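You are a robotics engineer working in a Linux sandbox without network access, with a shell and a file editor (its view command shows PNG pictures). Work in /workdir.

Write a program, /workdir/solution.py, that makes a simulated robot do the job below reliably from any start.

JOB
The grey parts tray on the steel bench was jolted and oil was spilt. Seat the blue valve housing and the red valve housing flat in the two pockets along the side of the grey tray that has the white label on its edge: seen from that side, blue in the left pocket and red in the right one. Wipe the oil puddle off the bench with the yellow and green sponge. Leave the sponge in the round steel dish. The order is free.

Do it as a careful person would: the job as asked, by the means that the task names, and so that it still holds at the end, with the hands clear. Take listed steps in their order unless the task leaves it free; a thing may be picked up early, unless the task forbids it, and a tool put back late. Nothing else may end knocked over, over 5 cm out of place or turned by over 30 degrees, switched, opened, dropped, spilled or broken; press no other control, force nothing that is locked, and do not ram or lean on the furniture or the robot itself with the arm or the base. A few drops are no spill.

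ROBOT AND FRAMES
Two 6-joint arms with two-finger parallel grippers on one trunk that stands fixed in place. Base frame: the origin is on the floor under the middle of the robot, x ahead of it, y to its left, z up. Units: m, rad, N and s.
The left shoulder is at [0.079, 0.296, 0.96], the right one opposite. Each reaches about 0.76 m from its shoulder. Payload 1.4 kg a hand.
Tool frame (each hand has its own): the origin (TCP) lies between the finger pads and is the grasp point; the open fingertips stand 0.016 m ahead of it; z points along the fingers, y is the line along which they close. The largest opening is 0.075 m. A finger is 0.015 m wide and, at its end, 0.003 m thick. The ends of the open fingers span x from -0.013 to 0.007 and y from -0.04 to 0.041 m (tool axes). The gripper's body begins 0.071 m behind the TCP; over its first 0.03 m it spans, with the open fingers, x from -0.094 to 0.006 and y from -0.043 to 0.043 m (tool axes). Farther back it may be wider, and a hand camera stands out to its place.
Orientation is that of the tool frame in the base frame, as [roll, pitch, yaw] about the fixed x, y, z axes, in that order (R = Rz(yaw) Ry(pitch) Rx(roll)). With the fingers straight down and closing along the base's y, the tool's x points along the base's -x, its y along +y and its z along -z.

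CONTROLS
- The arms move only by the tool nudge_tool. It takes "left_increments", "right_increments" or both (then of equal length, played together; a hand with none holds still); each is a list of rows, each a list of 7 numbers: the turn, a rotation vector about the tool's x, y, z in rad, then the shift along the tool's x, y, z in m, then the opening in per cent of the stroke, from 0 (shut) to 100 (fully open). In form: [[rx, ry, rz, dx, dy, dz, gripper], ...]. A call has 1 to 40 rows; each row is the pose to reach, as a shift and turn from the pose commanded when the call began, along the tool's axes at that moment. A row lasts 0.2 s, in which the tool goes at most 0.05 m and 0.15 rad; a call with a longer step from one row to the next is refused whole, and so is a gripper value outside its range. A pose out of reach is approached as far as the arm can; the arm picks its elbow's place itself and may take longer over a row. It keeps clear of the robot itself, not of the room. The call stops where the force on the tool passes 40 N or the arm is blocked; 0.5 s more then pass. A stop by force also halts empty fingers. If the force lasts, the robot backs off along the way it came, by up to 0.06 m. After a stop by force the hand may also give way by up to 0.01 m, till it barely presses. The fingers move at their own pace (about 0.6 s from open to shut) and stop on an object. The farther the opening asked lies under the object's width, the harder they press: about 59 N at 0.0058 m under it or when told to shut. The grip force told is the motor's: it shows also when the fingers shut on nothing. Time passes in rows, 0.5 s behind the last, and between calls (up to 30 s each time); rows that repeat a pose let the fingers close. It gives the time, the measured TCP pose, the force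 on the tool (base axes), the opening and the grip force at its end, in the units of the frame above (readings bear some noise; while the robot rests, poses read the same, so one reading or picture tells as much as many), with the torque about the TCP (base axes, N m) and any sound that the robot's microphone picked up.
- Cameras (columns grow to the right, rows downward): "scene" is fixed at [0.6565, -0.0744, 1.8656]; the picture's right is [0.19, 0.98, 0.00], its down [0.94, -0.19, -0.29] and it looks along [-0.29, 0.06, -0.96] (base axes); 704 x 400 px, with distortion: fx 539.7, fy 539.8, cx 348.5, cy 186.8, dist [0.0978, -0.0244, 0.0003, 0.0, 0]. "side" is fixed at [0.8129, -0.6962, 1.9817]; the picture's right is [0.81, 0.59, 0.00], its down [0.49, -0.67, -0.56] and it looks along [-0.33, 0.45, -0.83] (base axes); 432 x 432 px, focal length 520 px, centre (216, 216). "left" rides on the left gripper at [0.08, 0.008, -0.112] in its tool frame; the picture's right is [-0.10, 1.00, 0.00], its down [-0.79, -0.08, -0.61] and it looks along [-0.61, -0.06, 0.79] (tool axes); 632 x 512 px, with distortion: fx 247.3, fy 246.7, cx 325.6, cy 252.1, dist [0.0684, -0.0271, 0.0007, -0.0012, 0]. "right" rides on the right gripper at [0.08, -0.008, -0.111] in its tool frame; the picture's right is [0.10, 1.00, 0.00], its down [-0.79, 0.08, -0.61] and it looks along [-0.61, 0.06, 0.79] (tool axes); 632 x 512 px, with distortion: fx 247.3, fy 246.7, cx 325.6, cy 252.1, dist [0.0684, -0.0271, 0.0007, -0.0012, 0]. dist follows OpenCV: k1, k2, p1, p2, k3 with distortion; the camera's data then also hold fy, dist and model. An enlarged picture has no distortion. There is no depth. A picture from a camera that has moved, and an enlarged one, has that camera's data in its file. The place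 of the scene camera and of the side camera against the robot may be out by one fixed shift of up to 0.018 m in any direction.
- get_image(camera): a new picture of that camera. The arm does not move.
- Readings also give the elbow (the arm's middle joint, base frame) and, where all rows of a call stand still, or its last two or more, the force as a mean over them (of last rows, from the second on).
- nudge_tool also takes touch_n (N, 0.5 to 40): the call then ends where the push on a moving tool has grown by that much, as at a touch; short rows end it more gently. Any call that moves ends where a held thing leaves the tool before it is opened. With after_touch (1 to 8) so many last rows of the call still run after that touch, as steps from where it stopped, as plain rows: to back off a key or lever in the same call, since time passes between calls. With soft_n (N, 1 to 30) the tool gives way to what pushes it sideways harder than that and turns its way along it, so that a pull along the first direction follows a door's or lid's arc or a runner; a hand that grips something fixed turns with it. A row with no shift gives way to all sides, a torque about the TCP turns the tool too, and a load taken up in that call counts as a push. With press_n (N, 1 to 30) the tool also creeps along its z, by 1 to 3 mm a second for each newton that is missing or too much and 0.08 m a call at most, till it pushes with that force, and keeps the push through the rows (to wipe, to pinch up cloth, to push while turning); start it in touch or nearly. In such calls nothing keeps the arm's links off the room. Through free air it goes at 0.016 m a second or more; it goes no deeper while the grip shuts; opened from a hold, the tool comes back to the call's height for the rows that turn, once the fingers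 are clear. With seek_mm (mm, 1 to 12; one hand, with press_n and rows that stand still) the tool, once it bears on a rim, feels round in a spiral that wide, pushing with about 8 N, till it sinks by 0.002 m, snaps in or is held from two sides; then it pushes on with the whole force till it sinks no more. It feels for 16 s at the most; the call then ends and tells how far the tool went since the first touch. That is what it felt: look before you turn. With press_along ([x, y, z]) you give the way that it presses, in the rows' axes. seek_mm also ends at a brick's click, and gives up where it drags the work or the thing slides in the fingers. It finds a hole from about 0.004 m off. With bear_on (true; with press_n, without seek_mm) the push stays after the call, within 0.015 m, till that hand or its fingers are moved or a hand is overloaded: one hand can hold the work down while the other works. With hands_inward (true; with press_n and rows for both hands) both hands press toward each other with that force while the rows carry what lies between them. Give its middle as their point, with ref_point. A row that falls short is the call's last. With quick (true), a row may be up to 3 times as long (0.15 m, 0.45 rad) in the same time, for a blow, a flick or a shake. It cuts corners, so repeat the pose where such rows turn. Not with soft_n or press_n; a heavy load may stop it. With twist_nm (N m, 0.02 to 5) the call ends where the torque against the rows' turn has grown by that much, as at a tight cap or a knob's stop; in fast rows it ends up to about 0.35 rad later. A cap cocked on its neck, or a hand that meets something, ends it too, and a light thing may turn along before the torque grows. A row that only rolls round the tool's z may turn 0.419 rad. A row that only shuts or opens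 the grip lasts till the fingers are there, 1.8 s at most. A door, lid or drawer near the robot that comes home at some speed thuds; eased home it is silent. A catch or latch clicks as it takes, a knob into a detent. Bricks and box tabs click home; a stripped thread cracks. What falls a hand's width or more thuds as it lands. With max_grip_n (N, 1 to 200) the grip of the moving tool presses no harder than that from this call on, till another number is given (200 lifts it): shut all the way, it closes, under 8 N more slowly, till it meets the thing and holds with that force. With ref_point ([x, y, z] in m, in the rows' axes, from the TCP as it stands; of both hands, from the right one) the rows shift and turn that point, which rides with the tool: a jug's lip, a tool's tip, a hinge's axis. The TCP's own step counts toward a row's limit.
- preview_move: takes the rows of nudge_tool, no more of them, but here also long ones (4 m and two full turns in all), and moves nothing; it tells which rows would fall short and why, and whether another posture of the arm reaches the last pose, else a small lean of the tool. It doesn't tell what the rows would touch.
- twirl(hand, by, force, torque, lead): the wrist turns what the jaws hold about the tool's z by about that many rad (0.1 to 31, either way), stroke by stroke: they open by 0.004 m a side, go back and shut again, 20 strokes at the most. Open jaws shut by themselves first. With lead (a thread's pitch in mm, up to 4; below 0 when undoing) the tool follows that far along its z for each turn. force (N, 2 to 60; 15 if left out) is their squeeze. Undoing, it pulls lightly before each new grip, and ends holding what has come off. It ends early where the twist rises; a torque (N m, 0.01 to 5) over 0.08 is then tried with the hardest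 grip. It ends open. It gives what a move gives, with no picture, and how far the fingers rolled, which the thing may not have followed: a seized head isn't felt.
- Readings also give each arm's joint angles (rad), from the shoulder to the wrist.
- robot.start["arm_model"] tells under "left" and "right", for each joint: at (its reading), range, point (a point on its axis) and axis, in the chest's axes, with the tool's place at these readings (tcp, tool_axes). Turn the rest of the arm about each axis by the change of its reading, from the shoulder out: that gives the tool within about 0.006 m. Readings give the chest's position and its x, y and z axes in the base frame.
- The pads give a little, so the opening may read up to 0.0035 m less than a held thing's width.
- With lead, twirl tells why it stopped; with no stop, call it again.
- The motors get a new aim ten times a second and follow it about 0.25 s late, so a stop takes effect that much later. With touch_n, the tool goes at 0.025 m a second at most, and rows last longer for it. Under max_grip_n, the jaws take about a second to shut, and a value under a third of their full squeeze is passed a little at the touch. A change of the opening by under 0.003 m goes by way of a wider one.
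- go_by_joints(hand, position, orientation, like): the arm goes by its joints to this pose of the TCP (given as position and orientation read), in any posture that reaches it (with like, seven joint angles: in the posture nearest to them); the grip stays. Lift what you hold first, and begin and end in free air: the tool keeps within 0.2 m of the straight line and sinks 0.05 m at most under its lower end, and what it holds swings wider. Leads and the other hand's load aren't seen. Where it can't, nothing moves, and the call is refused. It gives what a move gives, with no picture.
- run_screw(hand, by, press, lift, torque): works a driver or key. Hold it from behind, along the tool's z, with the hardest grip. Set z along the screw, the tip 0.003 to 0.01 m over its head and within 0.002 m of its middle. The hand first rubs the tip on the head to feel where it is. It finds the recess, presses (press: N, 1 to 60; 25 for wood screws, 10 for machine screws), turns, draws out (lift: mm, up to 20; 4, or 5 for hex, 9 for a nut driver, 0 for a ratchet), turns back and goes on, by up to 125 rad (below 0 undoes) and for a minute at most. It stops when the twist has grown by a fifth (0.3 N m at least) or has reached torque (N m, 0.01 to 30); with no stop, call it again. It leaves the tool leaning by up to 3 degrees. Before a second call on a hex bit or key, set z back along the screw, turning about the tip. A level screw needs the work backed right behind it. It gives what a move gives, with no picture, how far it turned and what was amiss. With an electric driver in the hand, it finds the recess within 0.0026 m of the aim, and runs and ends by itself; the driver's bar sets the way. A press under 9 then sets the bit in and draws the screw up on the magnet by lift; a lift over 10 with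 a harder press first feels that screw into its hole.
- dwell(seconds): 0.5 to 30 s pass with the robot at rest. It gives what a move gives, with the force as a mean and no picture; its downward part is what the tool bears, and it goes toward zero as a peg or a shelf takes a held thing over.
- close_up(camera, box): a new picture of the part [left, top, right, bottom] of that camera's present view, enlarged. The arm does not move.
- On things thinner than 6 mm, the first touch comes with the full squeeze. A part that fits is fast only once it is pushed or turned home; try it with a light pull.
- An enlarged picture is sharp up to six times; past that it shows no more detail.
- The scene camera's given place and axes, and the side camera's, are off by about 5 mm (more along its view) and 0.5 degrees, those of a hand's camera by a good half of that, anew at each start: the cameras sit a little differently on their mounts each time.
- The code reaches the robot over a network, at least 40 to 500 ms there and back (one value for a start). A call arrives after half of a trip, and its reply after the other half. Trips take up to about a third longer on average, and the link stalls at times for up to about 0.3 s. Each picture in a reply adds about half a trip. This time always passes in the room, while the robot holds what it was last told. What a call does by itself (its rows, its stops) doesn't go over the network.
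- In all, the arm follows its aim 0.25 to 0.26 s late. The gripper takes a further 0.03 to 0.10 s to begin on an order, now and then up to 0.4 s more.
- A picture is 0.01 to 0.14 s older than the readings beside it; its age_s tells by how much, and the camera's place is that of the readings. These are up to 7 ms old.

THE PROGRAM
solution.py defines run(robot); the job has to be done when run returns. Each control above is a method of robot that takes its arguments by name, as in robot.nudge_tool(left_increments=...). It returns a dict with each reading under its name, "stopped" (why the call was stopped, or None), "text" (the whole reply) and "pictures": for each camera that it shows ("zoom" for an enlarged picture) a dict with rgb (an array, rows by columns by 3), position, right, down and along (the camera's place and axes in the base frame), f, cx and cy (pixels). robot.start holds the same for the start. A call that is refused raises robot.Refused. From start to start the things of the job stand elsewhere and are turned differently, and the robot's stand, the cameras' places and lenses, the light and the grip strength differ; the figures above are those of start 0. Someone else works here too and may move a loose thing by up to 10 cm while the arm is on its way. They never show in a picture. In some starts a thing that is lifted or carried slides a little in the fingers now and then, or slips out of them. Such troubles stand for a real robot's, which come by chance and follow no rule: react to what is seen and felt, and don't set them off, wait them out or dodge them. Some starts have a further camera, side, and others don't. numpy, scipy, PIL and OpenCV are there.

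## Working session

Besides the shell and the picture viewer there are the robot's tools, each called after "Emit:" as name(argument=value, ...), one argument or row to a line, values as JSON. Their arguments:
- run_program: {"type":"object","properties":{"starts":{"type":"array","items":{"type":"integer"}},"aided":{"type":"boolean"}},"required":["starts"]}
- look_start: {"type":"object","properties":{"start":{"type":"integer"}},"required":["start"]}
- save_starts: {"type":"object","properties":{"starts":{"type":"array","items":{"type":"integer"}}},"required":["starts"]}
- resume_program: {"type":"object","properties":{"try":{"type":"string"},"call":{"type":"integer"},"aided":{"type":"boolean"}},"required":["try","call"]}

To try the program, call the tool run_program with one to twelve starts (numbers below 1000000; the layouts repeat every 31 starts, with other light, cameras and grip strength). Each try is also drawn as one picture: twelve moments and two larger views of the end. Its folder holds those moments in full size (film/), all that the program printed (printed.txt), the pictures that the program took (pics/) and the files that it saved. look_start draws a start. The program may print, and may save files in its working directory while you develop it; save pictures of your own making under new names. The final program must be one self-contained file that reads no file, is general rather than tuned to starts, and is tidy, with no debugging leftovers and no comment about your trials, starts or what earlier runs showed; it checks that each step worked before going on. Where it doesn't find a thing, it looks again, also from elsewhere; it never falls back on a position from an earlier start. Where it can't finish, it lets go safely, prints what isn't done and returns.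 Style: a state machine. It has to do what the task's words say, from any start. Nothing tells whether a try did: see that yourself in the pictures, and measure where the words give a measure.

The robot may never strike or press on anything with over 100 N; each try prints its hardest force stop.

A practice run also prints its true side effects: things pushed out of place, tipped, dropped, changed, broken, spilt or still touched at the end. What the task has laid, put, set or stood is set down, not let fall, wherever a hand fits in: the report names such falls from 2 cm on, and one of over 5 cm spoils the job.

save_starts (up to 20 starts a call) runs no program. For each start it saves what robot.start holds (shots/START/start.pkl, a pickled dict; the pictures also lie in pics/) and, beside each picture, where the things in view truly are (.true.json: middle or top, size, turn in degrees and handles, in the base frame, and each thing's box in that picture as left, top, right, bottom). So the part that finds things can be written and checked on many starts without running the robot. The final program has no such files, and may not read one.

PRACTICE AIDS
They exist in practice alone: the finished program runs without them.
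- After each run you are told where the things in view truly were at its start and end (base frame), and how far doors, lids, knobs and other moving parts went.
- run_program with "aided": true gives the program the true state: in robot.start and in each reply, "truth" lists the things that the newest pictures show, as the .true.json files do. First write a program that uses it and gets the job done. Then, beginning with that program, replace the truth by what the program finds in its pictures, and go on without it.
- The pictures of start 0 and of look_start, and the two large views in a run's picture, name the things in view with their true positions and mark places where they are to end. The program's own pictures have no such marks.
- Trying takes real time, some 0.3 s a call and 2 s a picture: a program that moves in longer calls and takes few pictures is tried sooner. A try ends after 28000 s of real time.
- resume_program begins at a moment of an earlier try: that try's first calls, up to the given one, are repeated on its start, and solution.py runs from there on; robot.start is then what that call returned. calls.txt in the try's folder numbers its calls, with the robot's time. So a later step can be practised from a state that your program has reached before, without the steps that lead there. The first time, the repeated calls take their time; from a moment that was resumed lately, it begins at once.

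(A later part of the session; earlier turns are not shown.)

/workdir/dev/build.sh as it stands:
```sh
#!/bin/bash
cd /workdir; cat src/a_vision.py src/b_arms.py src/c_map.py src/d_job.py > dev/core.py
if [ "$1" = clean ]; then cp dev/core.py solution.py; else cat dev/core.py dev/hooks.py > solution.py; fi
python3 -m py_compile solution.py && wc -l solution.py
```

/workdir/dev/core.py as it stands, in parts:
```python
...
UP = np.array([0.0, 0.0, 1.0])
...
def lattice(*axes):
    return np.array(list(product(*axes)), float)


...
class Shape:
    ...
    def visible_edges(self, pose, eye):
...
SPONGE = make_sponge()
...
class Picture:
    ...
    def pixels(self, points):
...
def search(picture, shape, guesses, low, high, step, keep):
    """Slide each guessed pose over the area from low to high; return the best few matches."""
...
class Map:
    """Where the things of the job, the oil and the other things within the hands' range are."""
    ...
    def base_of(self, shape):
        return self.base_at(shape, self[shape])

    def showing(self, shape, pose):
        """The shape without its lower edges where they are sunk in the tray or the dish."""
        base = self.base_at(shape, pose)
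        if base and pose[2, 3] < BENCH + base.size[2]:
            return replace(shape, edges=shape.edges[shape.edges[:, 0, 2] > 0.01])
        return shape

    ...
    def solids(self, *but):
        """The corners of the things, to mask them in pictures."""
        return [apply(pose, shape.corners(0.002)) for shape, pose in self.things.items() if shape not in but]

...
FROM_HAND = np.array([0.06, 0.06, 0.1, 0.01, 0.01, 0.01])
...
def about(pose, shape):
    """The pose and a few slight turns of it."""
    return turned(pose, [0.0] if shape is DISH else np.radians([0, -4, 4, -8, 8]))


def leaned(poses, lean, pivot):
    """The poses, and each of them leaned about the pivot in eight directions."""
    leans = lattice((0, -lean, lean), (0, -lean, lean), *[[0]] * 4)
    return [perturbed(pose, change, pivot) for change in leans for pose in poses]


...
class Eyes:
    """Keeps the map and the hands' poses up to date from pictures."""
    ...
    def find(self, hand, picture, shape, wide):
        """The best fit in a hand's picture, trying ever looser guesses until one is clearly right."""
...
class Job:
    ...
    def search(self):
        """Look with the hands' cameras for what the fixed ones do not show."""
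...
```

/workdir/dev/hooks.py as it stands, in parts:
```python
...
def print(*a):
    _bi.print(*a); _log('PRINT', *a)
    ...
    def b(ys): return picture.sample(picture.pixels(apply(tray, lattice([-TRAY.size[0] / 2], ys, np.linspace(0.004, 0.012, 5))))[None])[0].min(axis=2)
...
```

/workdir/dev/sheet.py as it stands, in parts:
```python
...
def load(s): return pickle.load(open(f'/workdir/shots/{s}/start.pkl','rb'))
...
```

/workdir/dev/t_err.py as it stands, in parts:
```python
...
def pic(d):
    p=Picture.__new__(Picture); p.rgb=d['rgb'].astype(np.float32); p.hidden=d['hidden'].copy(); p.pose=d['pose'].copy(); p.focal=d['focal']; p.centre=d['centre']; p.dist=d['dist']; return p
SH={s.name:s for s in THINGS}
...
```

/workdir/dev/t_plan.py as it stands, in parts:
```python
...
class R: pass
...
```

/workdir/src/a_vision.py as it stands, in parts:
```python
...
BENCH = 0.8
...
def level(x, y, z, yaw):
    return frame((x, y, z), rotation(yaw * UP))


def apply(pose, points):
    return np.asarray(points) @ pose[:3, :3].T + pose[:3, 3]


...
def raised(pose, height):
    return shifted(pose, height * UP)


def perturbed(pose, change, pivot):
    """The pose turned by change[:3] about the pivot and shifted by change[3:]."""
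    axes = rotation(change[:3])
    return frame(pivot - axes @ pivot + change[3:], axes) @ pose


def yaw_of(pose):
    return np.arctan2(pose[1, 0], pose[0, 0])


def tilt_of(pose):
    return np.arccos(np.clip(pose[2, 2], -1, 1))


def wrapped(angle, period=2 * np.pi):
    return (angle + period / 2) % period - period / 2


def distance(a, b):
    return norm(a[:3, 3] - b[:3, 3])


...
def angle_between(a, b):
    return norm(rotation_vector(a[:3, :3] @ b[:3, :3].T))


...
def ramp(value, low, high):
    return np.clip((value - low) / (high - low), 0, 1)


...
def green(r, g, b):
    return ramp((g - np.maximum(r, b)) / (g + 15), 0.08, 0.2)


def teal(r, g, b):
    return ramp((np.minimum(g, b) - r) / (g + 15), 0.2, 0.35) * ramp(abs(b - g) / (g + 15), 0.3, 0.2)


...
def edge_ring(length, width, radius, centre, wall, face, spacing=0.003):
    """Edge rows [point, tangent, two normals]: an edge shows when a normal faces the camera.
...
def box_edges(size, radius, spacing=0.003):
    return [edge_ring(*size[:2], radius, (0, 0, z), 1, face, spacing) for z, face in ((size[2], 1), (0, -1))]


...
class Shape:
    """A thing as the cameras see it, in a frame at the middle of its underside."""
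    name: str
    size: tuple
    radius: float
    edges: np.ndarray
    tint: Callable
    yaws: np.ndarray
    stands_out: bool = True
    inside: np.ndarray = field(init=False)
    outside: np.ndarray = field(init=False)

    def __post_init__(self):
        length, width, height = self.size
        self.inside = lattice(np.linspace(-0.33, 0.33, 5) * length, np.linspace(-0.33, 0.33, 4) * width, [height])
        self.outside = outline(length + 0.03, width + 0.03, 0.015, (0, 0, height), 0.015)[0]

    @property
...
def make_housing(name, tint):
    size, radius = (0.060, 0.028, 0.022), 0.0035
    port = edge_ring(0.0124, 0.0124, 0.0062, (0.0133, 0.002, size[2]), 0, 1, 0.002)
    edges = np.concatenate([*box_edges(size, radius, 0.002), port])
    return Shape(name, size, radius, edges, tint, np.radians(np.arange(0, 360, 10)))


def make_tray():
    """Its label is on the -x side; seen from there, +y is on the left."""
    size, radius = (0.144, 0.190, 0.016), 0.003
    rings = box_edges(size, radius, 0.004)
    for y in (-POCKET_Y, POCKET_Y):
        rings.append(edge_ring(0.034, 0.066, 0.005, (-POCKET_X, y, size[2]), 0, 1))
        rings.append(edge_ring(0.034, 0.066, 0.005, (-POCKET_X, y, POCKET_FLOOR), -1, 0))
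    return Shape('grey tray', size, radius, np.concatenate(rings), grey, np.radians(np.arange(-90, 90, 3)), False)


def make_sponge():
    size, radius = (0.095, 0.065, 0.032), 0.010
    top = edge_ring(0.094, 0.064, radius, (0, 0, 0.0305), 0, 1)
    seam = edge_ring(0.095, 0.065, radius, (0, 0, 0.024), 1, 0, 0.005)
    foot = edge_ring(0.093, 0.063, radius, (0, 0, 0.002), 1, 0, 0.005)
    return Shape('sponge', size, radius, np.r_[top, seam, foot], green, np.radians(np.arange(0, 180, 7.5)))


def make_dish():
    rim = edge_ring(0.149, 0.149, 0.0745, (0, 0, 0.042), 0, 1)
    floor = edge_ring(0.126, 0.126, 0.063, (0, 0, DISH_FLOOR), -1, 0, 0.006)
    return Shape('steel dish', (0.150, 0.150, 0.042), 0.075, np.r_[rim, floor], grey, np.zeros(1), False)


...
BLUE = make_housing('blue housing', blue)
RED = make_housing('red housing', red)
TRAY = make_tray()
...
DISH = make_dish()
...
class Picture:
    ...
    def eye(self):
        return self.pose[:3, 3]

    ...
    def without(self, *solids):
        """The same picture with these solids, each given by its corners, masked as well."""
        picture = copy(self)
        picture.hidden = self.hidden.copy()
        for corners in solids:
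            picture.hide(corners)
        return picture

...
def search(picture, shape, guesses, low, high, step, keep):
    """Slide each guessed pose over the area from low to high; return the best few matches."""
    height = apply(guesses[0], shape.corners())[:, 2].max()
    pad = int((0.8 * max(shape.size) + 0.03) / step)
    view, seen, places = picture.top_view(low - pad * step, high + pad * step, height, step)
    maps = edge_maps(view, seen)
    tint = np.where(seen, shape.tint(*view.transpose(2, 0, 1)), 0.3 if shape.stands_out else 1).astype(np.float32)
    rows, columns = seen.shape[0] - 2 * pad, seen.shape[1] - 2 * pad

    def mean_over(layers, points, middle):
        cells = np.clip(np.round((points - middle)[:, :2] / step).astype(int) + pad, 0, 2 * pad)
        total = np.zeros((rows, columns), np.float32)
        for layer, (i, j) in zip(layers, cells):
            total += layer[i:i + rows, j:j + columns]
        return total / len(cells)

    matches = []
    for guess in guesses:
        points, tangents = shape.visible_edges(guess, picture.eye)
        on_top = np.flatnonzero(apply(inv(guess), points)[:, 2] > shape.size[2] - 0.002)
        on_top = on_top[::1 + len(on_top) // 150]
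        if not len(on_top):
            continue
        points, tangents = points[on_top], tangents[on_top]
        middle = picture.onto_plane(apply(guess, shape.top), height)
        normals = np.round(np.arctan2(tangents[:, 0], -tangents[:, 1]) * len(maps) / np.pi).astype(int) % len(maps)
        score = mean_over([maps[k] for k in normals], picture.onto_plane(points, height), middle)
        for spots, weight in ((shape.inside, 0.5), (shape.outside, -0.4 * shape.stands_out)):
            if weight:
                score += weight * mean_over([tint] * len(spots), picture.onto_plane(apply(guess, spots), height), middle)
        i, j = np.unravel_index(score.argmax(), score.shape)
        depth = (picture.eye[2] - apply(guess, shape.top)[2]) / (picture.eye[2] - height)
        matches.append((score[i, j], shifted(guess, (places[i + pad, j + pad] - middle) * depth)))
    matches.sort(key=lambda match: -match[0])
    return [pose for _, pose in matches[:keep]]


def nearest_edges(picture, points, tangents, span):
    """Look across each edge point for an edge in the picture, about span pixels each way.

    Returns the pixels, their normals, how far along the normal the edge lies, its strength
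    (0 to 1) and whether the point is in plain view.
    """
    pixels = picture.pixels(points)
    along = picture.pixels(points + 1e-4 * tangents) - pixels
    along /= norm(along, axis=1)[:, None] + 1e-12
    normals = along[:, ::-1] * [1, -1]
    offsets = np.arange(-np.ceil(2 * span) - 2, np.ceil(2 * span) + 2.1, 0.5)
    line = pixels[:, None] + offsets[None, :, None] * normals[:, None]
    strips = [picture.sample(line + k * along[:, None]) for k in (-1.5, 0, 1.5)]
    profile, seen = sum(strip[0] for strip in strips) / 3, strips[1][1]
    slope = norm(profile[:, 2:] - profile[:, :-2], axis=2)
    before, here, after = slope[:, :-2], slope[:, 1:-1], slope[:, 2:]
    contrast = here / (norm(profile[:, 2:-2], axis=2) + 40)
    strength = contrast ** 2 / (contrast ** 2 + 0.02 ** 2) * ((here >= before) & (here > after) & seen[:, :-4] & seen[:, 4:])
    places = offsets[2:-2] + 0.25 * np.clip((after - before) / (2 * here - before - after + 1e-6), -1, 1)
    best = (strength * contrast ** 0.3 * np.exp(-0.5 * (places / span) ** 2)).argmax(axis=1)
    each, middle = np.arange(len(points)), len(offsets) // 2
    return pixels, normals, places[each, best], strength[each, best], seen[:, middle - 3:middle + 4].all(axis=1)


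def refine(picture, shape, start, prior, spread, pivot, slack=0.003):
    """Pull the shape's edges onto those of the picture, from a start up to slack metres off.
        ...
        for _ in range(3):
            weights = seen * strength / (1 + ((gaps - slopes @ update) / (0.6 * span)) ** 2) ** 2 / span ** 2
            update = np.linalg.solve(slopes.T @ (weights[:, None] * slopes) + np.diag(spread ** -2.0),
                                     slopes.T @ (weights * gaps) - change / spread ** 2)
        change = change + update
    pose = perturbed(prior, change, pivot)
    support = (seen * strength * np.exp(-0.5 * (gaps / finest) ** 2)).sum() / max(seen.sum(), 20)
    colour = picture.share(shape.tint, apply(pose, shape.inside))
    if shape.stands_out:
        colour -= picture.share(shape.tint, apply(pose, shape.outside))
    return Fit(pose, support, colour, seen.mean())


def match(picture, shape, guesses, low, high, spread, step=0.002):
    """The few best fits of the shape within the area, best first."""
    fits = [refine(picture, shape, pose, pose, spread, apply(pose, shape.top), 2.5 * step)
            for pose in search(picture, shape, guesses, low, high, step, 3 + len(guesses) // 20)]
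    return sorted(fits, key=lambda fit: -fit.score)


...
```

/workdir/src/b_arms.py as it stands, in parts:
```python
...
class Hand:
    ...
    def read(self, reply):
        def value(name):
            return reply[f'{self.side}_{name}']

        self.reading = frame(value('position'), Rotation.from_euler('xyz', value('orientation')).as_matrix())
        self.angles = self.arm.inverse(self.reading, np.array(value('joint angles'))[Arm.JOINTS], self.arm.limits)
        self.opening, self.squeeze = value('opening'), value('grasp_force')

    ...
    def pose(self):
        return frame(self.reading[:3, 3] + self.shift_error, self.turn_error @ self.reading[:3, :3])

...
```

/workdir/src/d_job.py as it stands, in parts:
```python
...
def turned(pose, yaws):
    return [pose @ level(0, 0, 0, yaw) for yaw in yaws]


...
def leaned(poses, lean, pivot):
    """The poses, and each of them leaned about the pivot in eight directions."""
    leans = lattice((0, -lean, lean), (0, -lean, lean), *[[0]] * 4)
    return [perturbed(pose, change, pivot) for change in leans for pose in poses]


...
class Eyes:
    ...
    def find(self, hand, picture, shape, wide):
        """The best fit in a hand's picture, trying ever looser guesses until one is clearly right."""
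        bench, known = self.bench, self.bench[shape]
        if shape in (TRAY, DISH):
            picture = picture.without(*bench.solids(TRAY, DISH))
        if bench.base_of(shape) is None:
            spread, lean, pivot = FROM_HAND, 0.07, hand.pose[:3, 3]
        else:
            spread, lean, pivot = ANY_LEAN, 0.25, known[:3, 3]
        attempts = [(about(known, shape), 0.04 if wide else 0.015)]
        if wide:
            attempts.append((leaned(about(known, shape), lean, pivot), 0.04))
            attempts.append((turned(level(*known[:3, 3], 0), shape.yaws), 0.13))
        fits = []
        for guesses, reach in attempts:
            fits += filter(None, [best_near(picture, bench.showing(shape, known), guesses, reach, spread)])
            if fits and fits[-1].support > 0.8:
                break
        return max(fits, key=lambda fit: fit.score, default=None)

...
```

View /workdir/view/drag.png

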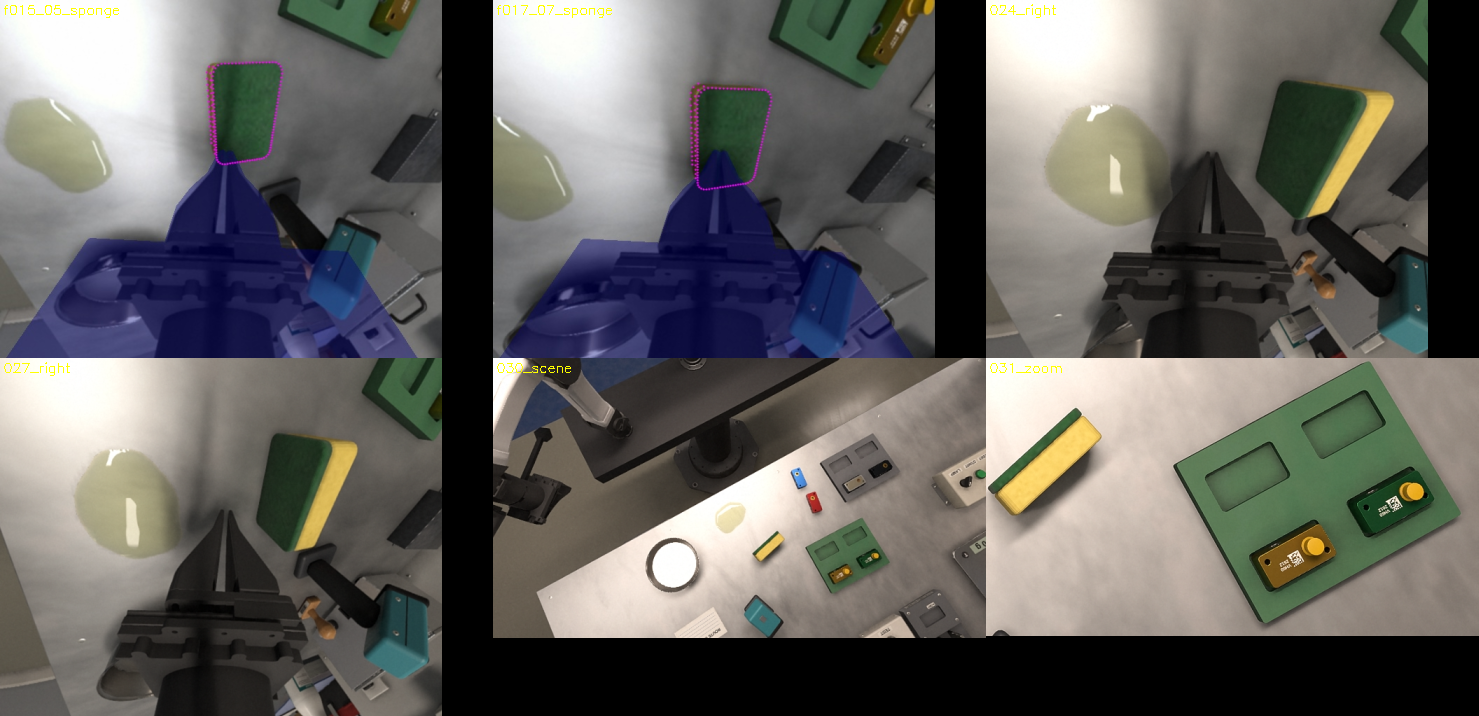

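```bash
cd /workdir && cp -r src src_v2 && python3 - <<'EOF'
import re
p='src/a_vision.py'; s=open(p).read()
s=s.replace('''def teal(r, g, b):''','''def yellow(r, g, b):
    return ramp((np.minimum(r, g) - b) / (g + 15), 0.2, 0.35)


def green_or_yellow(r, g, b):
    return np.maximum(green(r, g, b), yellow(r, g, b))


def teal(r, g, b):''')
s=s.replace('''    """A thing as the cameras see it, in a frame at the middle of its underside."""''','''    """A thing as the cameras see it, in a frame at the middle of its underside.

    tint is the colour of its top; skin, for a thing that stands out, that of all its faces.
    """''')
s=s.replace('''    stands_out: bool = True
''','''    skin: Callable = None
''')
s=s.replace('''    port = edge_ring(0.0124, 0.0124, 0.0062, (0.0133, 0.002, size[2]), 0, 1, 0.002)
    edges = np.concatenate([*box_edges(size, radius, 0.002), port])
    return Shape(name, size, radius, edges, tint, np.radians(np.arange(0, 360, 10)))''','''    holes = [edge_ring(bore, bore, bore / 2, (x, y, size[2]), 0, 1, 0.002)
             for bore, x, y in ((0.0124, 0.0133, 0.002), (0.0046, 0.0243, -0.007), (0.0046, -0.0243, 0.007))]
    edges = np.concatenate(box_edges(size, radius, 0.002) + holes)
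    return Shape(name, size, radius, edges, tint, np.radians(np.arange(0, 360, 10)), tint)''')
s=s.replace("np.radians(np.arange(-90, 90, 3)), False)","np.radians(np.arange(-90, 90, 3)))")
s=s.replace("np.radians(np.arange(0, 180, 7.5)))","np.radians(np.arange(0, 180, 7.5)), green_or_yellow)")
s=s.replace("grey, np.zeros(1), False)","grey, np.zeros(1))")
s=s.replace("0.3 if shape.stands_out else 1","0.3 if shape.skin else 1").replace("-0.4 * shape.stands_out","-0.4 * bool(shape.skin)").replace("    if shape.stands_out:\n","    if shape.skin:\n")
s=s.replace('''def nearest_edges(picture, points, tangents, span):
    """Look across each edge point for an edge in the picture, about span pixels each way.
''','''def nearest_edges(picture, points, tangents, span, skin):
    """Look across each edge point, about span pixels each way, for an edge that has the skin's colour beside it.
''')
s=s.replace('''    places = offsets[2:-2] +''','''    if skin:
        strength *= cv2.dilate(skin(*profile.transpose(2, 0, 1)), np.ones((1, 9)))[:, 2:-2]
    places = offsets[2:-2] +''')
s=s.replace("nearest_edges(picture, points, tangents, span)\n","nearest_edges(picture, points, tangents, span, shape.skin)\n")
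open(p,'w').write(s)
EOF
grep -n stands_out src/*.py; dev/build.sh
cat > dev/b_truth.py <<'EOF'
# heavy search for the right fit in each saved wide look
from t_err import *
import os
out={}; F='/workdir/dev/bench_truth.pkl'
if os.path.exists(F): out=pickle.load(open(F,'rb'))
for f in sorted(glob.glob('/workdir/runs/*/w*.pkl')):
    if f in out: continue
    d=pickle.load(open(f,'rb')); p=pic(d); sh=SH[d['shape']]; b=Map(); b.things={SH[k]:v for k,v in d['things'].items()}; known=b[sh]
    if sh in (TRAY,DISH): p=p.without(*b.solids(TRAY,DISH))
    s=b.showing(sh,known); fits=[]
    for dz in (0,0.012,-0.012,0.024):
        g=leaned(about(raised(known,dz),sh),0.07,d['hand'][:3,3])
        if sh in (BLUE,RED): g+= [x@level(0,0,0,np.pi) for x in g]
        m=known[:2,3]; fits+=match(p,s,g,m-0.05,m+0.05,FROM_HAND)[:3]
        if max(x.support for x in fits)>0.88: break
    best=max(fits,key=lambda x:x.score); best=max(best,refine(p,s,best.pose,best.pose,FROM_HAND,best.pose[:3,3]),key=lambda x:x.score)
    out[f]=(best.pose,best.support,best.colour,best.seen); print(f[14:],sh.name[:5],f'{best.support:.2f} {best.colour:.2f} {best.seen:.2f}',((best.pose-known)[:3,3]*1000).round(0),round(np.degrees(tilt_of(best.pose))),flush=True)
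pickle.dump(out,open(F,'wb'))
EOF
cd dev && time python3 b_truth.py > /tmp/bt.txt; awk '$3<0.85' /tmp/bt.txt; wc -l /tmp/bt.txt
```

```text
1575 solution.py
011_start0/w056_20.pkl blue  0.51 1.00 1.00 [ -4. -66.  11.] 10
011_start0/w101_44.pkl spong 0.70 0.87 1.00 [-2.  7.  4.] 1
011_start0/w107_50.pkl spong 0.29 0.70 0.87 [-24.  50.  13.] 4
011_start0/w120_59.pkl spong 0.69 0.82 1.00 [ 1. -2.  1.] 1
011_start0/w126_63.pkl spong 0.31 0.66 0.90 [-23.  49.  14.] 4
011_start0/w139_72.pkl spong 0.72 0.89 1.00 [-0. -1.  0.] 0
011_start0/w145_76.pkl spong 0.28 0.71 0.88 [-29.  48.  15.] 3
011_start0/w158_84.pkl spong 0.70 0.86 1.00 [ 1. -1.  0.] 0
011_start0/w163_88.pkl spong 0.30 0.67 0.89 [-26.  48.  14.] 4
011_start0/w176_97.pkl spong 0.74 0.90 1.00 [-1. -2.  2.] 1
011_start0/w182_101.pkl spong 0.32 0.70 0.88 [-25.  49.  13.] 4
011_start0/w195_110.pkl spong 0.73 0.88 1.00 [-0. -2.  0.] 1
011_start0/w203_116.pkl spong 0.26 0.75 0.87 [-28.  47.  13.] 4
011_start0/w211_120.pkl spong 0.72 0.90 1.00 [ 0. -1. -2.] 0
011_start0/w219_124.pkl spong 0.31 0.68 0.93 [-21.  51.  13.] 3
011_start12/w103_40.pkl spong 0.73 1.00 0.88 [-22.  -8.  -1.] 3
011_start12/w140_54.pkl spong 0.45 0.06 0.85 [-21. -10. -17.] 6
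011_start15/w011_02.pkl grey  0.84 0.97 0.78 [  2. -12.   2.] 3
011_start15/w078_34.pkl grey  0.84 0.91 0.39 [ 8. -1.  3.] 2
011_start3/w128_56.pkl grey  0.83 1.00 0.32 [ -3.   1. -10.] 8
011_start3/w189_89.pkl grey  0.83 1.00 0.30 [ 0. -2. -1.] 0
011_start30/w178_80.pkl grey  0.82 1.00 0.75 [-2.  6. -1.] 2
011_start30/w288_133.pkl grey  0.83 1.00 0.32 [1. 6. 3.] 1
011_start30/w334_156.pkl spong 0.45 0.35 1.00 [15. 26. 16.] 5
011_start30/w374_176.pkl spong 0.36 0.63 1.00 [24.  8. 25.] 7
011_start30/w381_180.pkl spong 0.36 0.67 1.00 [24. 12. 25.] 6
011_start30/w388_184.pkl spong 0.37 0.64 1.00 [17.  5. 22.] 6
011_start30/w395_188.pkl spong 0.35 0.65 1.00 [18.  9. 22.] 5
011_start30/w402_192.pkl spong 0.42 0.46 1.00 [60. 56. 12.] 8
011_start30/w409_196.pkl spong 0.37 0.67 1.00 [24. 12. 25.] 5
012_start30/w016_06.pkl spong 0.80 1.00 0.89 [-1. 10. 13.] 5
012_start30/w018_09.pkl spong 0.73 1.00 0.83 [1. 0. 1.] 1
135 /tmp/bt.txt
real	0m53.379s
user	0m52.771s
sys	0m0.484s
```

```bash
cd /workdir/dev && cat > b_show.py <<'EOF'
from t_err import *
T=pickle.load(open('/workdir/dev/bench_truth.pkl','rb')); ims=[]
for f in sys.argv[1:]:
    f='/workdir/runs/'+f; d=pickle.load(open(f,'rb')); p=pic(d); sh=SH[d['shape']]; pose=T[f][0]
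    pts,tg=sh.visible_edges(pose,p.eye); px,nm,gaps,st,seen=nearest_edges(p,pts,tg,1.0,sh.skin); q=st*np.exp(-.5*gaps**2)
    c=px.mean(0); r=max(np.ptp(px,axis=0))/2+12; k=480/(2*r); M=np.array([[k,0,240-k*c[0]],[0,k,240-k*c[1]]])
    im=cv2.warpAffine(d['rgb'],M,(480,480),flags=cv2.INTER_CUBIC)
    for u,v,s in zip(px,q,seen):
        if s: cv2.circle(im,tuple(np.round(M@np.r_[u,1]).astype(int).tolist()),1,(0,255,255) if v>.5 else (255,0,0),-1)
    ims.append(im)
while len(ims)%3: ims.append(0*im)
cv2.imwrite('/workdir/view/bshow.png',np.vstack([np.hstack(ims[i:i+3]) for i in range(0,len(ims),3)])[...,::-1])
EOF
python3 b_show.py 012_start30/w018_09.pkl 012_start30/w016_06.pkl 011_start0/w101_44.pkl 011_start12/w103_40.pkl 011_start0/w107_50.pkl 012_start12/w017_06.pkl
```

```text
(no output)
```

View /workdir/view/bshow.png

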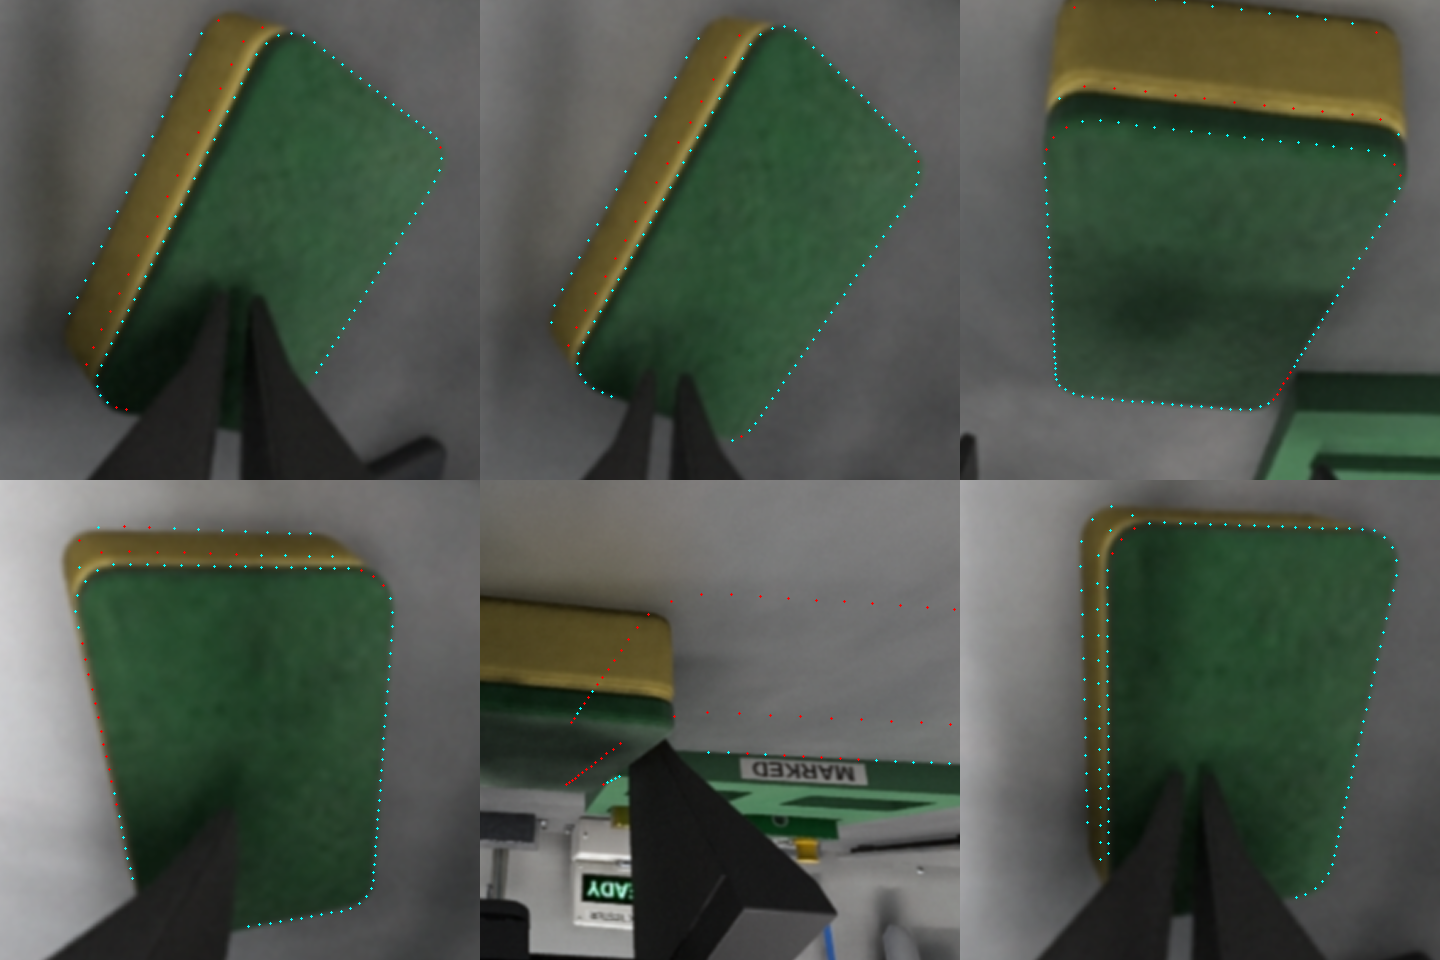

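```bash
cd /workdir/dev && cat > t_spg.py <<'EOF'
from t_err import *
T=pickle.load(open('/workdir/dev/bench_truth.pkl','rb')); V=[]
for f,(pose,s,c,seen) in T.items():
    d=pickle.load(open(f,'rb'))
    if d['shape']=='sponge' and s>0.65: V.append((pic(d),pose,f))
print(len(V))
def model(q):
    tz,ti,sz,si,fz,fi,r=q/1000
    top=edge_ring(0.095-2*ti,0.065-2*ti,r-ti,(0,0,tz),-1,0); top[:,2]+=0.3*UP
    seam=edge_ring(0.095-2*si,0.065-2*si,r-si,(0,0,sz),1,0); foot=edge_ring(0.095-2*fi,0.065-2*fi,r-fi,(0,0,fz),1,0,0.005)
    return replace(SPONGE,edges=np.r_[top,seam,foot])
def sc(q,full=False):
    sh=model(q); F=[refine(p,sh,pose,pose,FROM_HAND,pose[:3,3],0.002) for p,pose,f in V]
    return F if full else np.mean([f.support for f in F])
q=np.array([30.5,.5,25.5,0.5,2,1,10.]); best=sc(q); print(best)
for st in (1,.5,.25):
  for rep in range(2):
    for k in (2,3,4,5,6,0):
        for sg in (1,-1):
            t=q.copy(); t[k]+=sg*st; v=sc(t)
            if v>best+1e-3: q,best=t,v; break
  print(q,best,flush=True)
F=sc(q,True); print(np.round([f.support for f in F],2)); print(np.round([(f.pose-v[1])[2,3]*1000 for f,v in zip(F,V)],1))
EOF
time python3 t_spg.py
```

```text
21
0.8642736561744943
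[30.5  0.5 26.5  0.5  2.   1.   9. ] 0.8903031888480458
[30.5  0.5 26.5  0.5  2.   1.   9. ] 0.8903031888480458
[30.5  0.5 26.5  0.5  2.   1.   9. ] 0.8903031888480458
[0.82 0.8  0.83 0.81 0.84 0.84 0.84 0.92 0.96 0.84 0.94 0.97 0.8  0.98 0.94 0.97 0.96 0.96 0.94 0.89 0.86]
[-0.1 -0.2 -0.  -0.1  0.  -0.  -0.  -0.4 -1.   0.8 -0.7  0.2  0.  -0.1  0.2  0.1  0.2 -0.4 -0.  -0.6 -0.3]
real	0m16.807s
user	0m16.854s
sys	0m0.148s
```

```bash
cd /workdir && python3 - <<'EOF'
p='src/a_vision.py'; s=open(p).read()
a=s.index('def make_sponge'); b=s.index('def make_dish')
s=s[:a]+'''def make_sponge():
    """Where a wall faces the camera, the seam under the green pad shows better than the pad's soft rim."""
    size, radius = (0.095, 0.065, 0.032), 0.009
    rim = edge_ring(0.094, 0.064, radius, (0, 0, 0.0305), -1, 0)
    rim[:, 2] += 0.3 * UP
    seam = edge_ring(0.094, 0.064, radius, (0, 0, 0.0265), 1, 0)
    foot = edge_ring(0.093, 0.063, radius, (0, 0, 0.002), 1, 0, 0.005)
    return Shape('sponge', size, radius, np.r_[rim, seam, foot], green, np.radians(np.arange(0, 180, 7.5)), green_or_yellow)


'''+s[b:]
s=s.replace("apply(inv(guess), points)[:, 2] > shape.size[2] - 0.002","apply(inv(guess), points)[:, 2] > 0.7 * shape.size[2]")
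open(p,'w').write(s)
EOF
dev/build.sh; cd dev; rm bench_truth.pkl; python3 b_truth.py > /tmp/bt.txt; cat > b_find.py <<'EOF'
# success of Eyes.find(wide) under random hand errors
from t_err import *
from collections import defaultdict
T=pickle.load(open('/workdir/dev/bench_truth.pkl','rb')); rng=np.random.default_rng(int(sys.argv[1])); R=defaultdict(list); only=sys.argv[2:] 
class H: pass
for f,(pose,s,c,seen) in T.items():
    d=pickle.load(open(f,'rb')); sh=SH[d['shape']]; b=Map(); b.things={SH[k]:v for k,v in d['things'].items()}
    if s<0.78 or b.base_of(sh) or (only and sh.name[:4] not in only): continue
    lv=level(*b[sh][:2,3],BENCH,yaw_of(b[sh])+np.pi*round(wrapped(yaw_of(pose)-yaw_of(b[sh]))/np.pi)); C=lv@inv(pose); hp=C@d['hand']
    a=rng.uniform(0,2*np.pi); t=np.radians(rng.uniform(2,7)); a2=rng.uniform(0,2*np.pi); r=rng.uniform(0.005,0.024)
    ch=np.r_[t*np.cos(a),t*np.sin(a),np.radians(rng.uniform(-6,6)),r*np.cos(a2),r*np.sin(a2),rng.uniform(-.014,.014)]
    E=perturbed(np.eye(4),ch,hp[:3,3]); p=pic(d); p.pose=E@C@p.pose; h=H(); h.pose=E@hp; want=E@lv
    e=Eyes.__new__(Eyes); e.bench=b; t0=time.process_time(); fit=e.find(h,p,sh,True); dt=time.process_time()-t0
    def off(q): return distance(q,want)*1000, np.degrees(min(angle_between(q,want),angle_between(q@level(0,0,0,np.pi),want)) if sh is not DISH else np.arccos(min(1,q[:3,2]@want[:3,2])))
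    res='none' if fit is None else 'ok' if off(fit.pose)[0]<4 and off(fit.pose)[1]<3 else 'WRONG'
    R[sh.name].append((res,dt,fit.support if fit else 0))
    if res!='ok': print(f[14:],sh.name[:5],res,f'true {s:.2f}',fit and f'{fit.support:.2f} {fit.colour:.2f} off {off(fit.pose)[0]:.1f} {off(fit.pose)[1]:.1f}',np.r_[np.degrees(ch[:3]),ch[3:]*1000].round())
for k,v in R.items(): print(k,Counter(x[0] for x in v),'t',round(np.mean([x[1] for x in v]),2),'minsup',round(min([x[2] for x in v if x[0]=='ok']),2))
EOF
(python3 b_find.py 1 > /tmp/b1.txt &  python3 b_find.py 2 > /tmp/b2.txt; wait); cat /tmp/b1.txt /tmp/b2.txt
```

```text
1577 solution.py
011_start0/w072_29.pkl grey  WRONG true 0.91 0.78 0.92 off 10.1 7.2 [ -3.  -0.   1. -14. -14.  12.]
011_start0/w152_80.pkl grey  WRONG true 0.94 0.63 1.00 off 18.9 5.8 [ 3. -3.  2. -5. -3. 12.]
011_start12/w052_20.pkl grey  none true 0.89 None [ -2.  -4.  -3.  13.   7. -10.]
011_start15/w011_02.pkl grey  none true 0.84 None [  2.   7.   2.   1. -12.  -3.]
011_start18/w022_10.pkl blue  WRONG true 0.96 0.96 0.86 off 2.1 4.7 [  6.  -2.   5. -10. -19. -13.]
011_start18/w148_66.pkl steel none true 0.86 None [-3. -5. -5.  3.  5. 13.]
011_start29/w038_15.pkl spong WRONG true 0.96 0.81 1.00 off 2.2 5.9 [ -5.   1.  -1. -18.  16.  -6.]
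011_start30/w011_02.pkl grey  none true 0.86 None [  1.   5.   4.   4. -22. -10.]
011_start30/w071_34.pkl grey  WRONG true 0.85 0.73 1.00 off 10.6 7.7 [  4.  -4.  -0. -12.   8.  10.]
011_start30/w151_72.pkl red h WRONG true 0.89 0.85 0.74 off 3.2 5.2 [-3.  6. -5. 23. -5.  9.]
011_start30/w275_126.pkl blue  WRONG true 0.92 0.90 0.89 off 1.4 3.7 [ -6.   3.   5. -11.  10.  -7.]
011_start30/w288_133.pkl grey  WRONG true 0.83 0.83 0.91 off 20.4 0.8 [ -1.  -4.   1.   3. -12.  -4.]
011_start30/w341_161.pkl blue  WRONG true 0.91 0.90 0.90 off 1.6 5.7 [  4.  -5.   3. -16. -17.   9.]
grey tray Counter({'ok': 39, 'WRONG': 4, 'none': 3}) t 0.38 minsup 0.72
red housing Counter({'ok': 16, 'WRONG': 1}) t 0.08 minsup 0.82
blue housing Counter({'ok': 13, 'WRONG': 3}) t 0.09 minsup 0.91
sponge Counter({'ok': 20, 'WRONG': 1}) t 0.12 minsup 0.67
steel dish Counter({'ok': 4, 'none': 1}) t 0.12 minsup 0.87
011_start15/w025_10.pkl grey  WRONG true 0.88 0.73 1.00 off 10.1 7.5 [-1. -6. -5.  7.  6.  9.]
011_start18/w022_10.pkl blue  WRONG true 0.96 0.96 0.86 off 1.8 4.5 [  5.   1.   0. -10.   0.  -2.]
011_start18/w035_15.pkl grey  WRONG true 0.86 0.69 1.00 off 15.8 9.9 [ -4.  -6.  -3. -10.  14.  12.]
011_start28/w104_38.pkl steel WRONG true 0.97 0.78 0.68 off 10.8 8.2 [-0. -6. -4.  9. -5. 11.]
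011_start29/w024_09.pkl grey  WRONG true 0.95 0.69 1.00 off 6.1 6.1 [ 7.  1.  1.  1.  8. -8.]
011_start29/w038_15.pkl spong WRONG true 0.96 0.82 1.00 off 2.0 6.0 [-6. -2.  5.  6. -7. -3.]
011_start3/w046_16.pkl grey  none true 0.90 None [ -0.  -4.  -6.  16.   5. -12.]
011_start3/w206_105.pkl grey  WRONG true 0.85 0.63 0.92 off 14.3 0.3 [-5.  1. -4. 20.  1. 12.]
011_start30/w113_53.pkl grey  WRONG true 0.85 0.72 1.00 off 10.7 7.7 [ -3.  -0.   3.  -9. -20.  13.]
011_start30/w248_112.pkl grey  none true 0.85 None [ -2.  -0.  -1.  18.  -3. -10.]
011_start30/w288_133.pkl grey  WRONG true 0.83 0.82 0.92 off 16.0 0.8 [ 3. -3.  2.  3. -7.  7.]
012_start30/w011_02.pkl grey  WRONG true 0.86 0.56 1.00 off 21.4 5.7 [ 0. -2.  2. 19.  6. 13.]
grey tray Counter({'ok': 37, 'WRONG': 7, 'none': 2}) t 0.37 minsup 0.74
red housing Counter({'ok': 17}) t 0.09 minsup 0.83
blue housing Counter({'ok': 15, 'WRONG': 1}) t 0.1 minsup 0.91
sponge Counter({'ok': 20, 'WRONG': 1}) t 0.12 minsup 0.65
steel dish Counter({'ok': 4, 'WRONG': 1}) t 0.15 minsup 0.83
```

```bash
cd /workdir && python3 - <<'EOF'
p='src/d_job.py'; s=open(p).read()
s=s.replace('''    """The poses, and each of them leaned about the pivot in eight directions."""
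    leans = lattice((0, -lean, lean), (0, -lean, lean), *[[0]] * 4)''','''    """The poses, each also leaned about the pivot in eight directions, and raised and lowered."""
    leans = lattice((0, -lean, lean), (0, -lean, lean), [0], [0], [0], (0, -0.01, 0.01))''')
s=s.replace('''        attempts = [(about(known, shape), 0.04 if wide else 0.015)]
        if wide:
            attempts.append((leaned(about(known, shape), lean, pivot), 0.04))
            attempts.append((turned(level(*known[:3, 3], 0), shape.yaws), 0.13))
''','''        attempts = [(about(known, shape), 0.015)]
        if wide:
            attempts = [(leaned(about(known, shape), lean, pivot), 0.04), (turned(level(*known[:3, 3], 0), shape.yaws), 0.13)]
''')
s=s.replace("FROM_HAND, 0.07,","FROM_HAND, 0.08,")
open(p,'w').write(s)
EOF
dev/build.sh; cd dev; (python3 b_find.py 1 > /tmp/b1.txt &  python3 b_find.py 2 > /tmp/b2.txt; wait); cat /tmp/b1.txt /tmp/b2.txt
```

```text
1576 solution.py
011_start0/w072_29.pkl grey  WRONG true 0.91 0.78 0.92 off 10.1 7.2 [ -3.  -0.   1. -14. -14.  12.]
011_start28/w014_05.pkl blue  WRONG true 0.92 0.92 0.88 off 1.3 3.6 [-1.  5. -3.  3. -9.  9.]
011_start30/w151_72.pkl red h WRONG true 0.89 0.87 0.75 off 2.6 5.1 [-3.  6. -5. 23. -5.  9.]
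011_start30/w288_133.pkl grey  WRONG true 0.83 0.83 0.91 off 20.4 0.8 [ -1.  -4.   1.   3. -12.  -4.]
grey tray Counter({'ok': 44, 'WRONG': 2}) t 0.49 minsup 0.77
red housing Counter({'ok': 16, 'WRONG': 1}) t 0.32 minsup 0.83
blue housing Counter({'ok': 15, 'WRONG': 1}) t 0.27 minsup 0.91
sponge Counter({'ok': 21}) t 0.31 minsup 0.79
steel dish Counter({'ok': 5}) t 0.15 minsup 0.64
011_start15/w025_10.pkl grey  WRONG true 0.88 0.74 1.00 off 10.1 8.6 [-1. -6. -5.  7.  6.  9.]
011_start18/w022_10.pkl blue  WRONG true 0.96 0.96 0.86 off 1.9 5.1 [  5.   1.   0. -10.   0.  -2.]
011_start18/w035_15.pkl grey  WRONG true 0.86 0.72 1.00 off 15.9 9.8 [ -4.  -6.  -3. -10.  14.  12.]
011_start28/w014_05.pkl blue  WRONG true 0.92 0.93 0.89 off 1.4 4.0 [ -2.  -3.   5.   4. -11.  -5.]
011_start3/w046_16.pkl grey  none true 0.90 None [ -0.  -4.  -6.  16.   5. -12.]
011_start30/w113_53.pkl grey  WRONG true 0.85 0.72 1.00 off 10.7 7.7 [ -3.  -0.   3.  -9. -20.  13.]
011_start30/w151_72.pkl red h WRONG true 0.89 0.87 0.75 off 2.4 4.8 [-3. -2.  4.  4. 20.  4.]
012_start30/w011_02.pkl grey  none true 0.86 None [ 0. -2.  2. 19.  6. 13.]
grey tray Counter({'ok': 41, 'WRONG': 3, 'none': 2}) t 0.5 minsup 0.71
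red housing Counter({'ok': 16, 'WRONG': 1}) t 0.3 minsup 0.83
blue housing Counter({'ok': 14, 'WRONG': 2}) t 0.28 minsup 0.9
sponge Counter({'ok': 21}) t 0.27 minsup 0.79
steel dish Counter({'ok': 5}) t 0.13 minsup 0.87
```

```bash
cd /workdir/dev && cat > b_one.py <<'EOF'
from t_err import *
import core
T=pickle.load(open('/workdir/dev/bench_truth.pkl','rb')); ims=[]
def case(f,ch):
    f='/workdir/runs/'+f; pose=T[f][0]; ch=np.r_[np.radians(ch[:3]),np.array(ch[3:])/1000]
    d=pickle.load(open(f,'rb')); sh=SH[d['shape']]; b=Map(); b.things={SH[k]:v for k,v in d['things'].items()}
    lv=level(*b[sh][:2,3],BENCH,yaw_of(b[sh])); C=lv@inv(pose); hp=C@d['hand']; E=perturbed(np.eye(4),ch,hp[:3,3]); p=pic(d); p.pose=E@C@p.pose; want=E@lv
    p=p.without(*b.solids(TRAY,DISH)); g=leaned(about(b[sh],sh),0.08,(E@hp)[:3,3]); m=b[sh][:2,3]
    c=search(p,sh,g,m-.04,m+.04,0.002,200); o=lambda q:(round(distance(q,want)*1000),round(np.degrees(angle_between(q,want))))
    F=[refine(p,sh,q,q,FROM_HAND,apply(q,sh.top),0.005) for q in c[:30]]
    print(f,[(*o(q),*o(x.pose),round(x.support,2)) for q,x in zip(c,F)][:14]); print('  first ok rank',[k for k,x in enumerate(F) if o(x.pose)[0]<4])
    im=np.clip(p.rgb,0,255).astype(np.uint8); im[p.hidden>0]//=2
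    for q,col in((want,(0,255,0)),(max(F[:9],key=lambda x:x.score).pose,(255,0,255))):
        for u in p.pixels(sh.visible_edges(q,p.eye)[0]): cv2.circle(im,tuple(np.round(u).astype(int).tolist()),1,col,-1)
    ims.append(im)
case('011_start15/w025_10.pkl',[-1,-6,-5,7,6,9]); case('011_start3/w046_16.pkl',[0,-4,-6,16,5,-12]); case('012_start30/w011_02.pkl',[0,-2,2,19,6,13]); case('011_start30/w288_133.pkl',[-1,-4,1,3,-12,-4])
cv2.imwrite('/workdir/view/bone.png',np.vstack([np.hstack(ims[:2]),np.hstack(ims[2:])])[...,::-1])
EOF
python3 b_one.py | sed 's/np.float64//g'
```

```text
/workdir/runs/011_start15/w025_10.pkl [(25, 6, 10, 9, (0.74)), (14, 6, 10, 8, (0.73)), (22, 2, 10, 7, (0.73)), (17, 4, 10, 7, (0.74)), (17, 8, 10, 9, (0.74)), (12, 2, 10, 7, (0.74)), (15, 6, 10, 7, (0.73)), (8, 4, 7, 7, (0.63)), (6, 11, 7, 10, (0.66)), (10, 7, 7, 10, (0.66)), (9, 12, 7, 10, (0.66)), (3, 2, 0, 0, (0.88)), (17, 5, 10, 7, (0.73)), (5, 4, 0, 0, (0.88))]
  first ok rank [11, 13, 15, 16, 23]
/workdir/runs/011_start3/w046_16.pkl [(57, 10, 55, 12, (0.37)), (74, 9, 71, 10, (0.39)), (77, 10, 75, 12, (0.31)), (71, 9, 71, 10, (0.39)), (75, 7, 73, 10, (0.36)), (59, 6, 59, 6, (0.3)), (70, 10, 69, 10, (0.34)), (74, 2, 73, 0, (0.31)), (72, 5, 74, 4, (0.28)), (70, 2, 69, 5, (0.38)), (75, 9, 75, 9, (0.26)), (74, 4, 70, 10, (0.39)), (53, 10, 53, 10, (0.36)), (63, 10, 63, 12, (0.28))]
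  first ok rank [29]
/workdir/runs/012_start30/w011_02.pkl [(37, 7, 39, 6, (0.43)), (12, 8, 12, 8, (0.52)), (38, 8, 40, 6, (0.43)), (38, 10, 40, 8, (0.39)), (33, 7, 31, 6, (0.45)), (14, 3, 0, 0, (0.86)), (27, 7, 21, 6, (0.53)), (28, 7, 25, 6, (0.55)), (11, 8, 10, 3, (0.47)), (13, 7, 19, 6, (0.51)), (32, 8, 33, 8, (0.34)), (14, 3, 0, 0, (0.86)), (34, 3, 27, 5, (0.52)), (27, 8, 26, 6, (0.53))]
  first ok rank [5, 11, 17, 22, 28, 29]
/workdir/runs/011_start30/w288_133.pkl [(8, 6, 9, 6, (0.55)), (13, 9, 8, 9, (0.68)), (16, 9, 14, 5, (0.7)), (4, 5, 2, 2, (0.7)), (14, 9, 8, 10, (0.68)), (9, 5, 16, 1, (0.83)), (2, 4, 2, 2, (0.7)), (6, 5, 6, 7, (0.55)), (8, 9, 2, 3, (0.7)), (15, 11, 9, 9, (0.58)), (11, 7, 0, 0, (0.83)), (11, 9, 2, 3, (0.7)), (6, 10, 3, 11, (0.48)), (7, 6, 0, 0, (0.83))]
  first ok rank [3, 6, 8, 10, 11, 12, 13, 14, 15, 16, 20, 27, 28]
```

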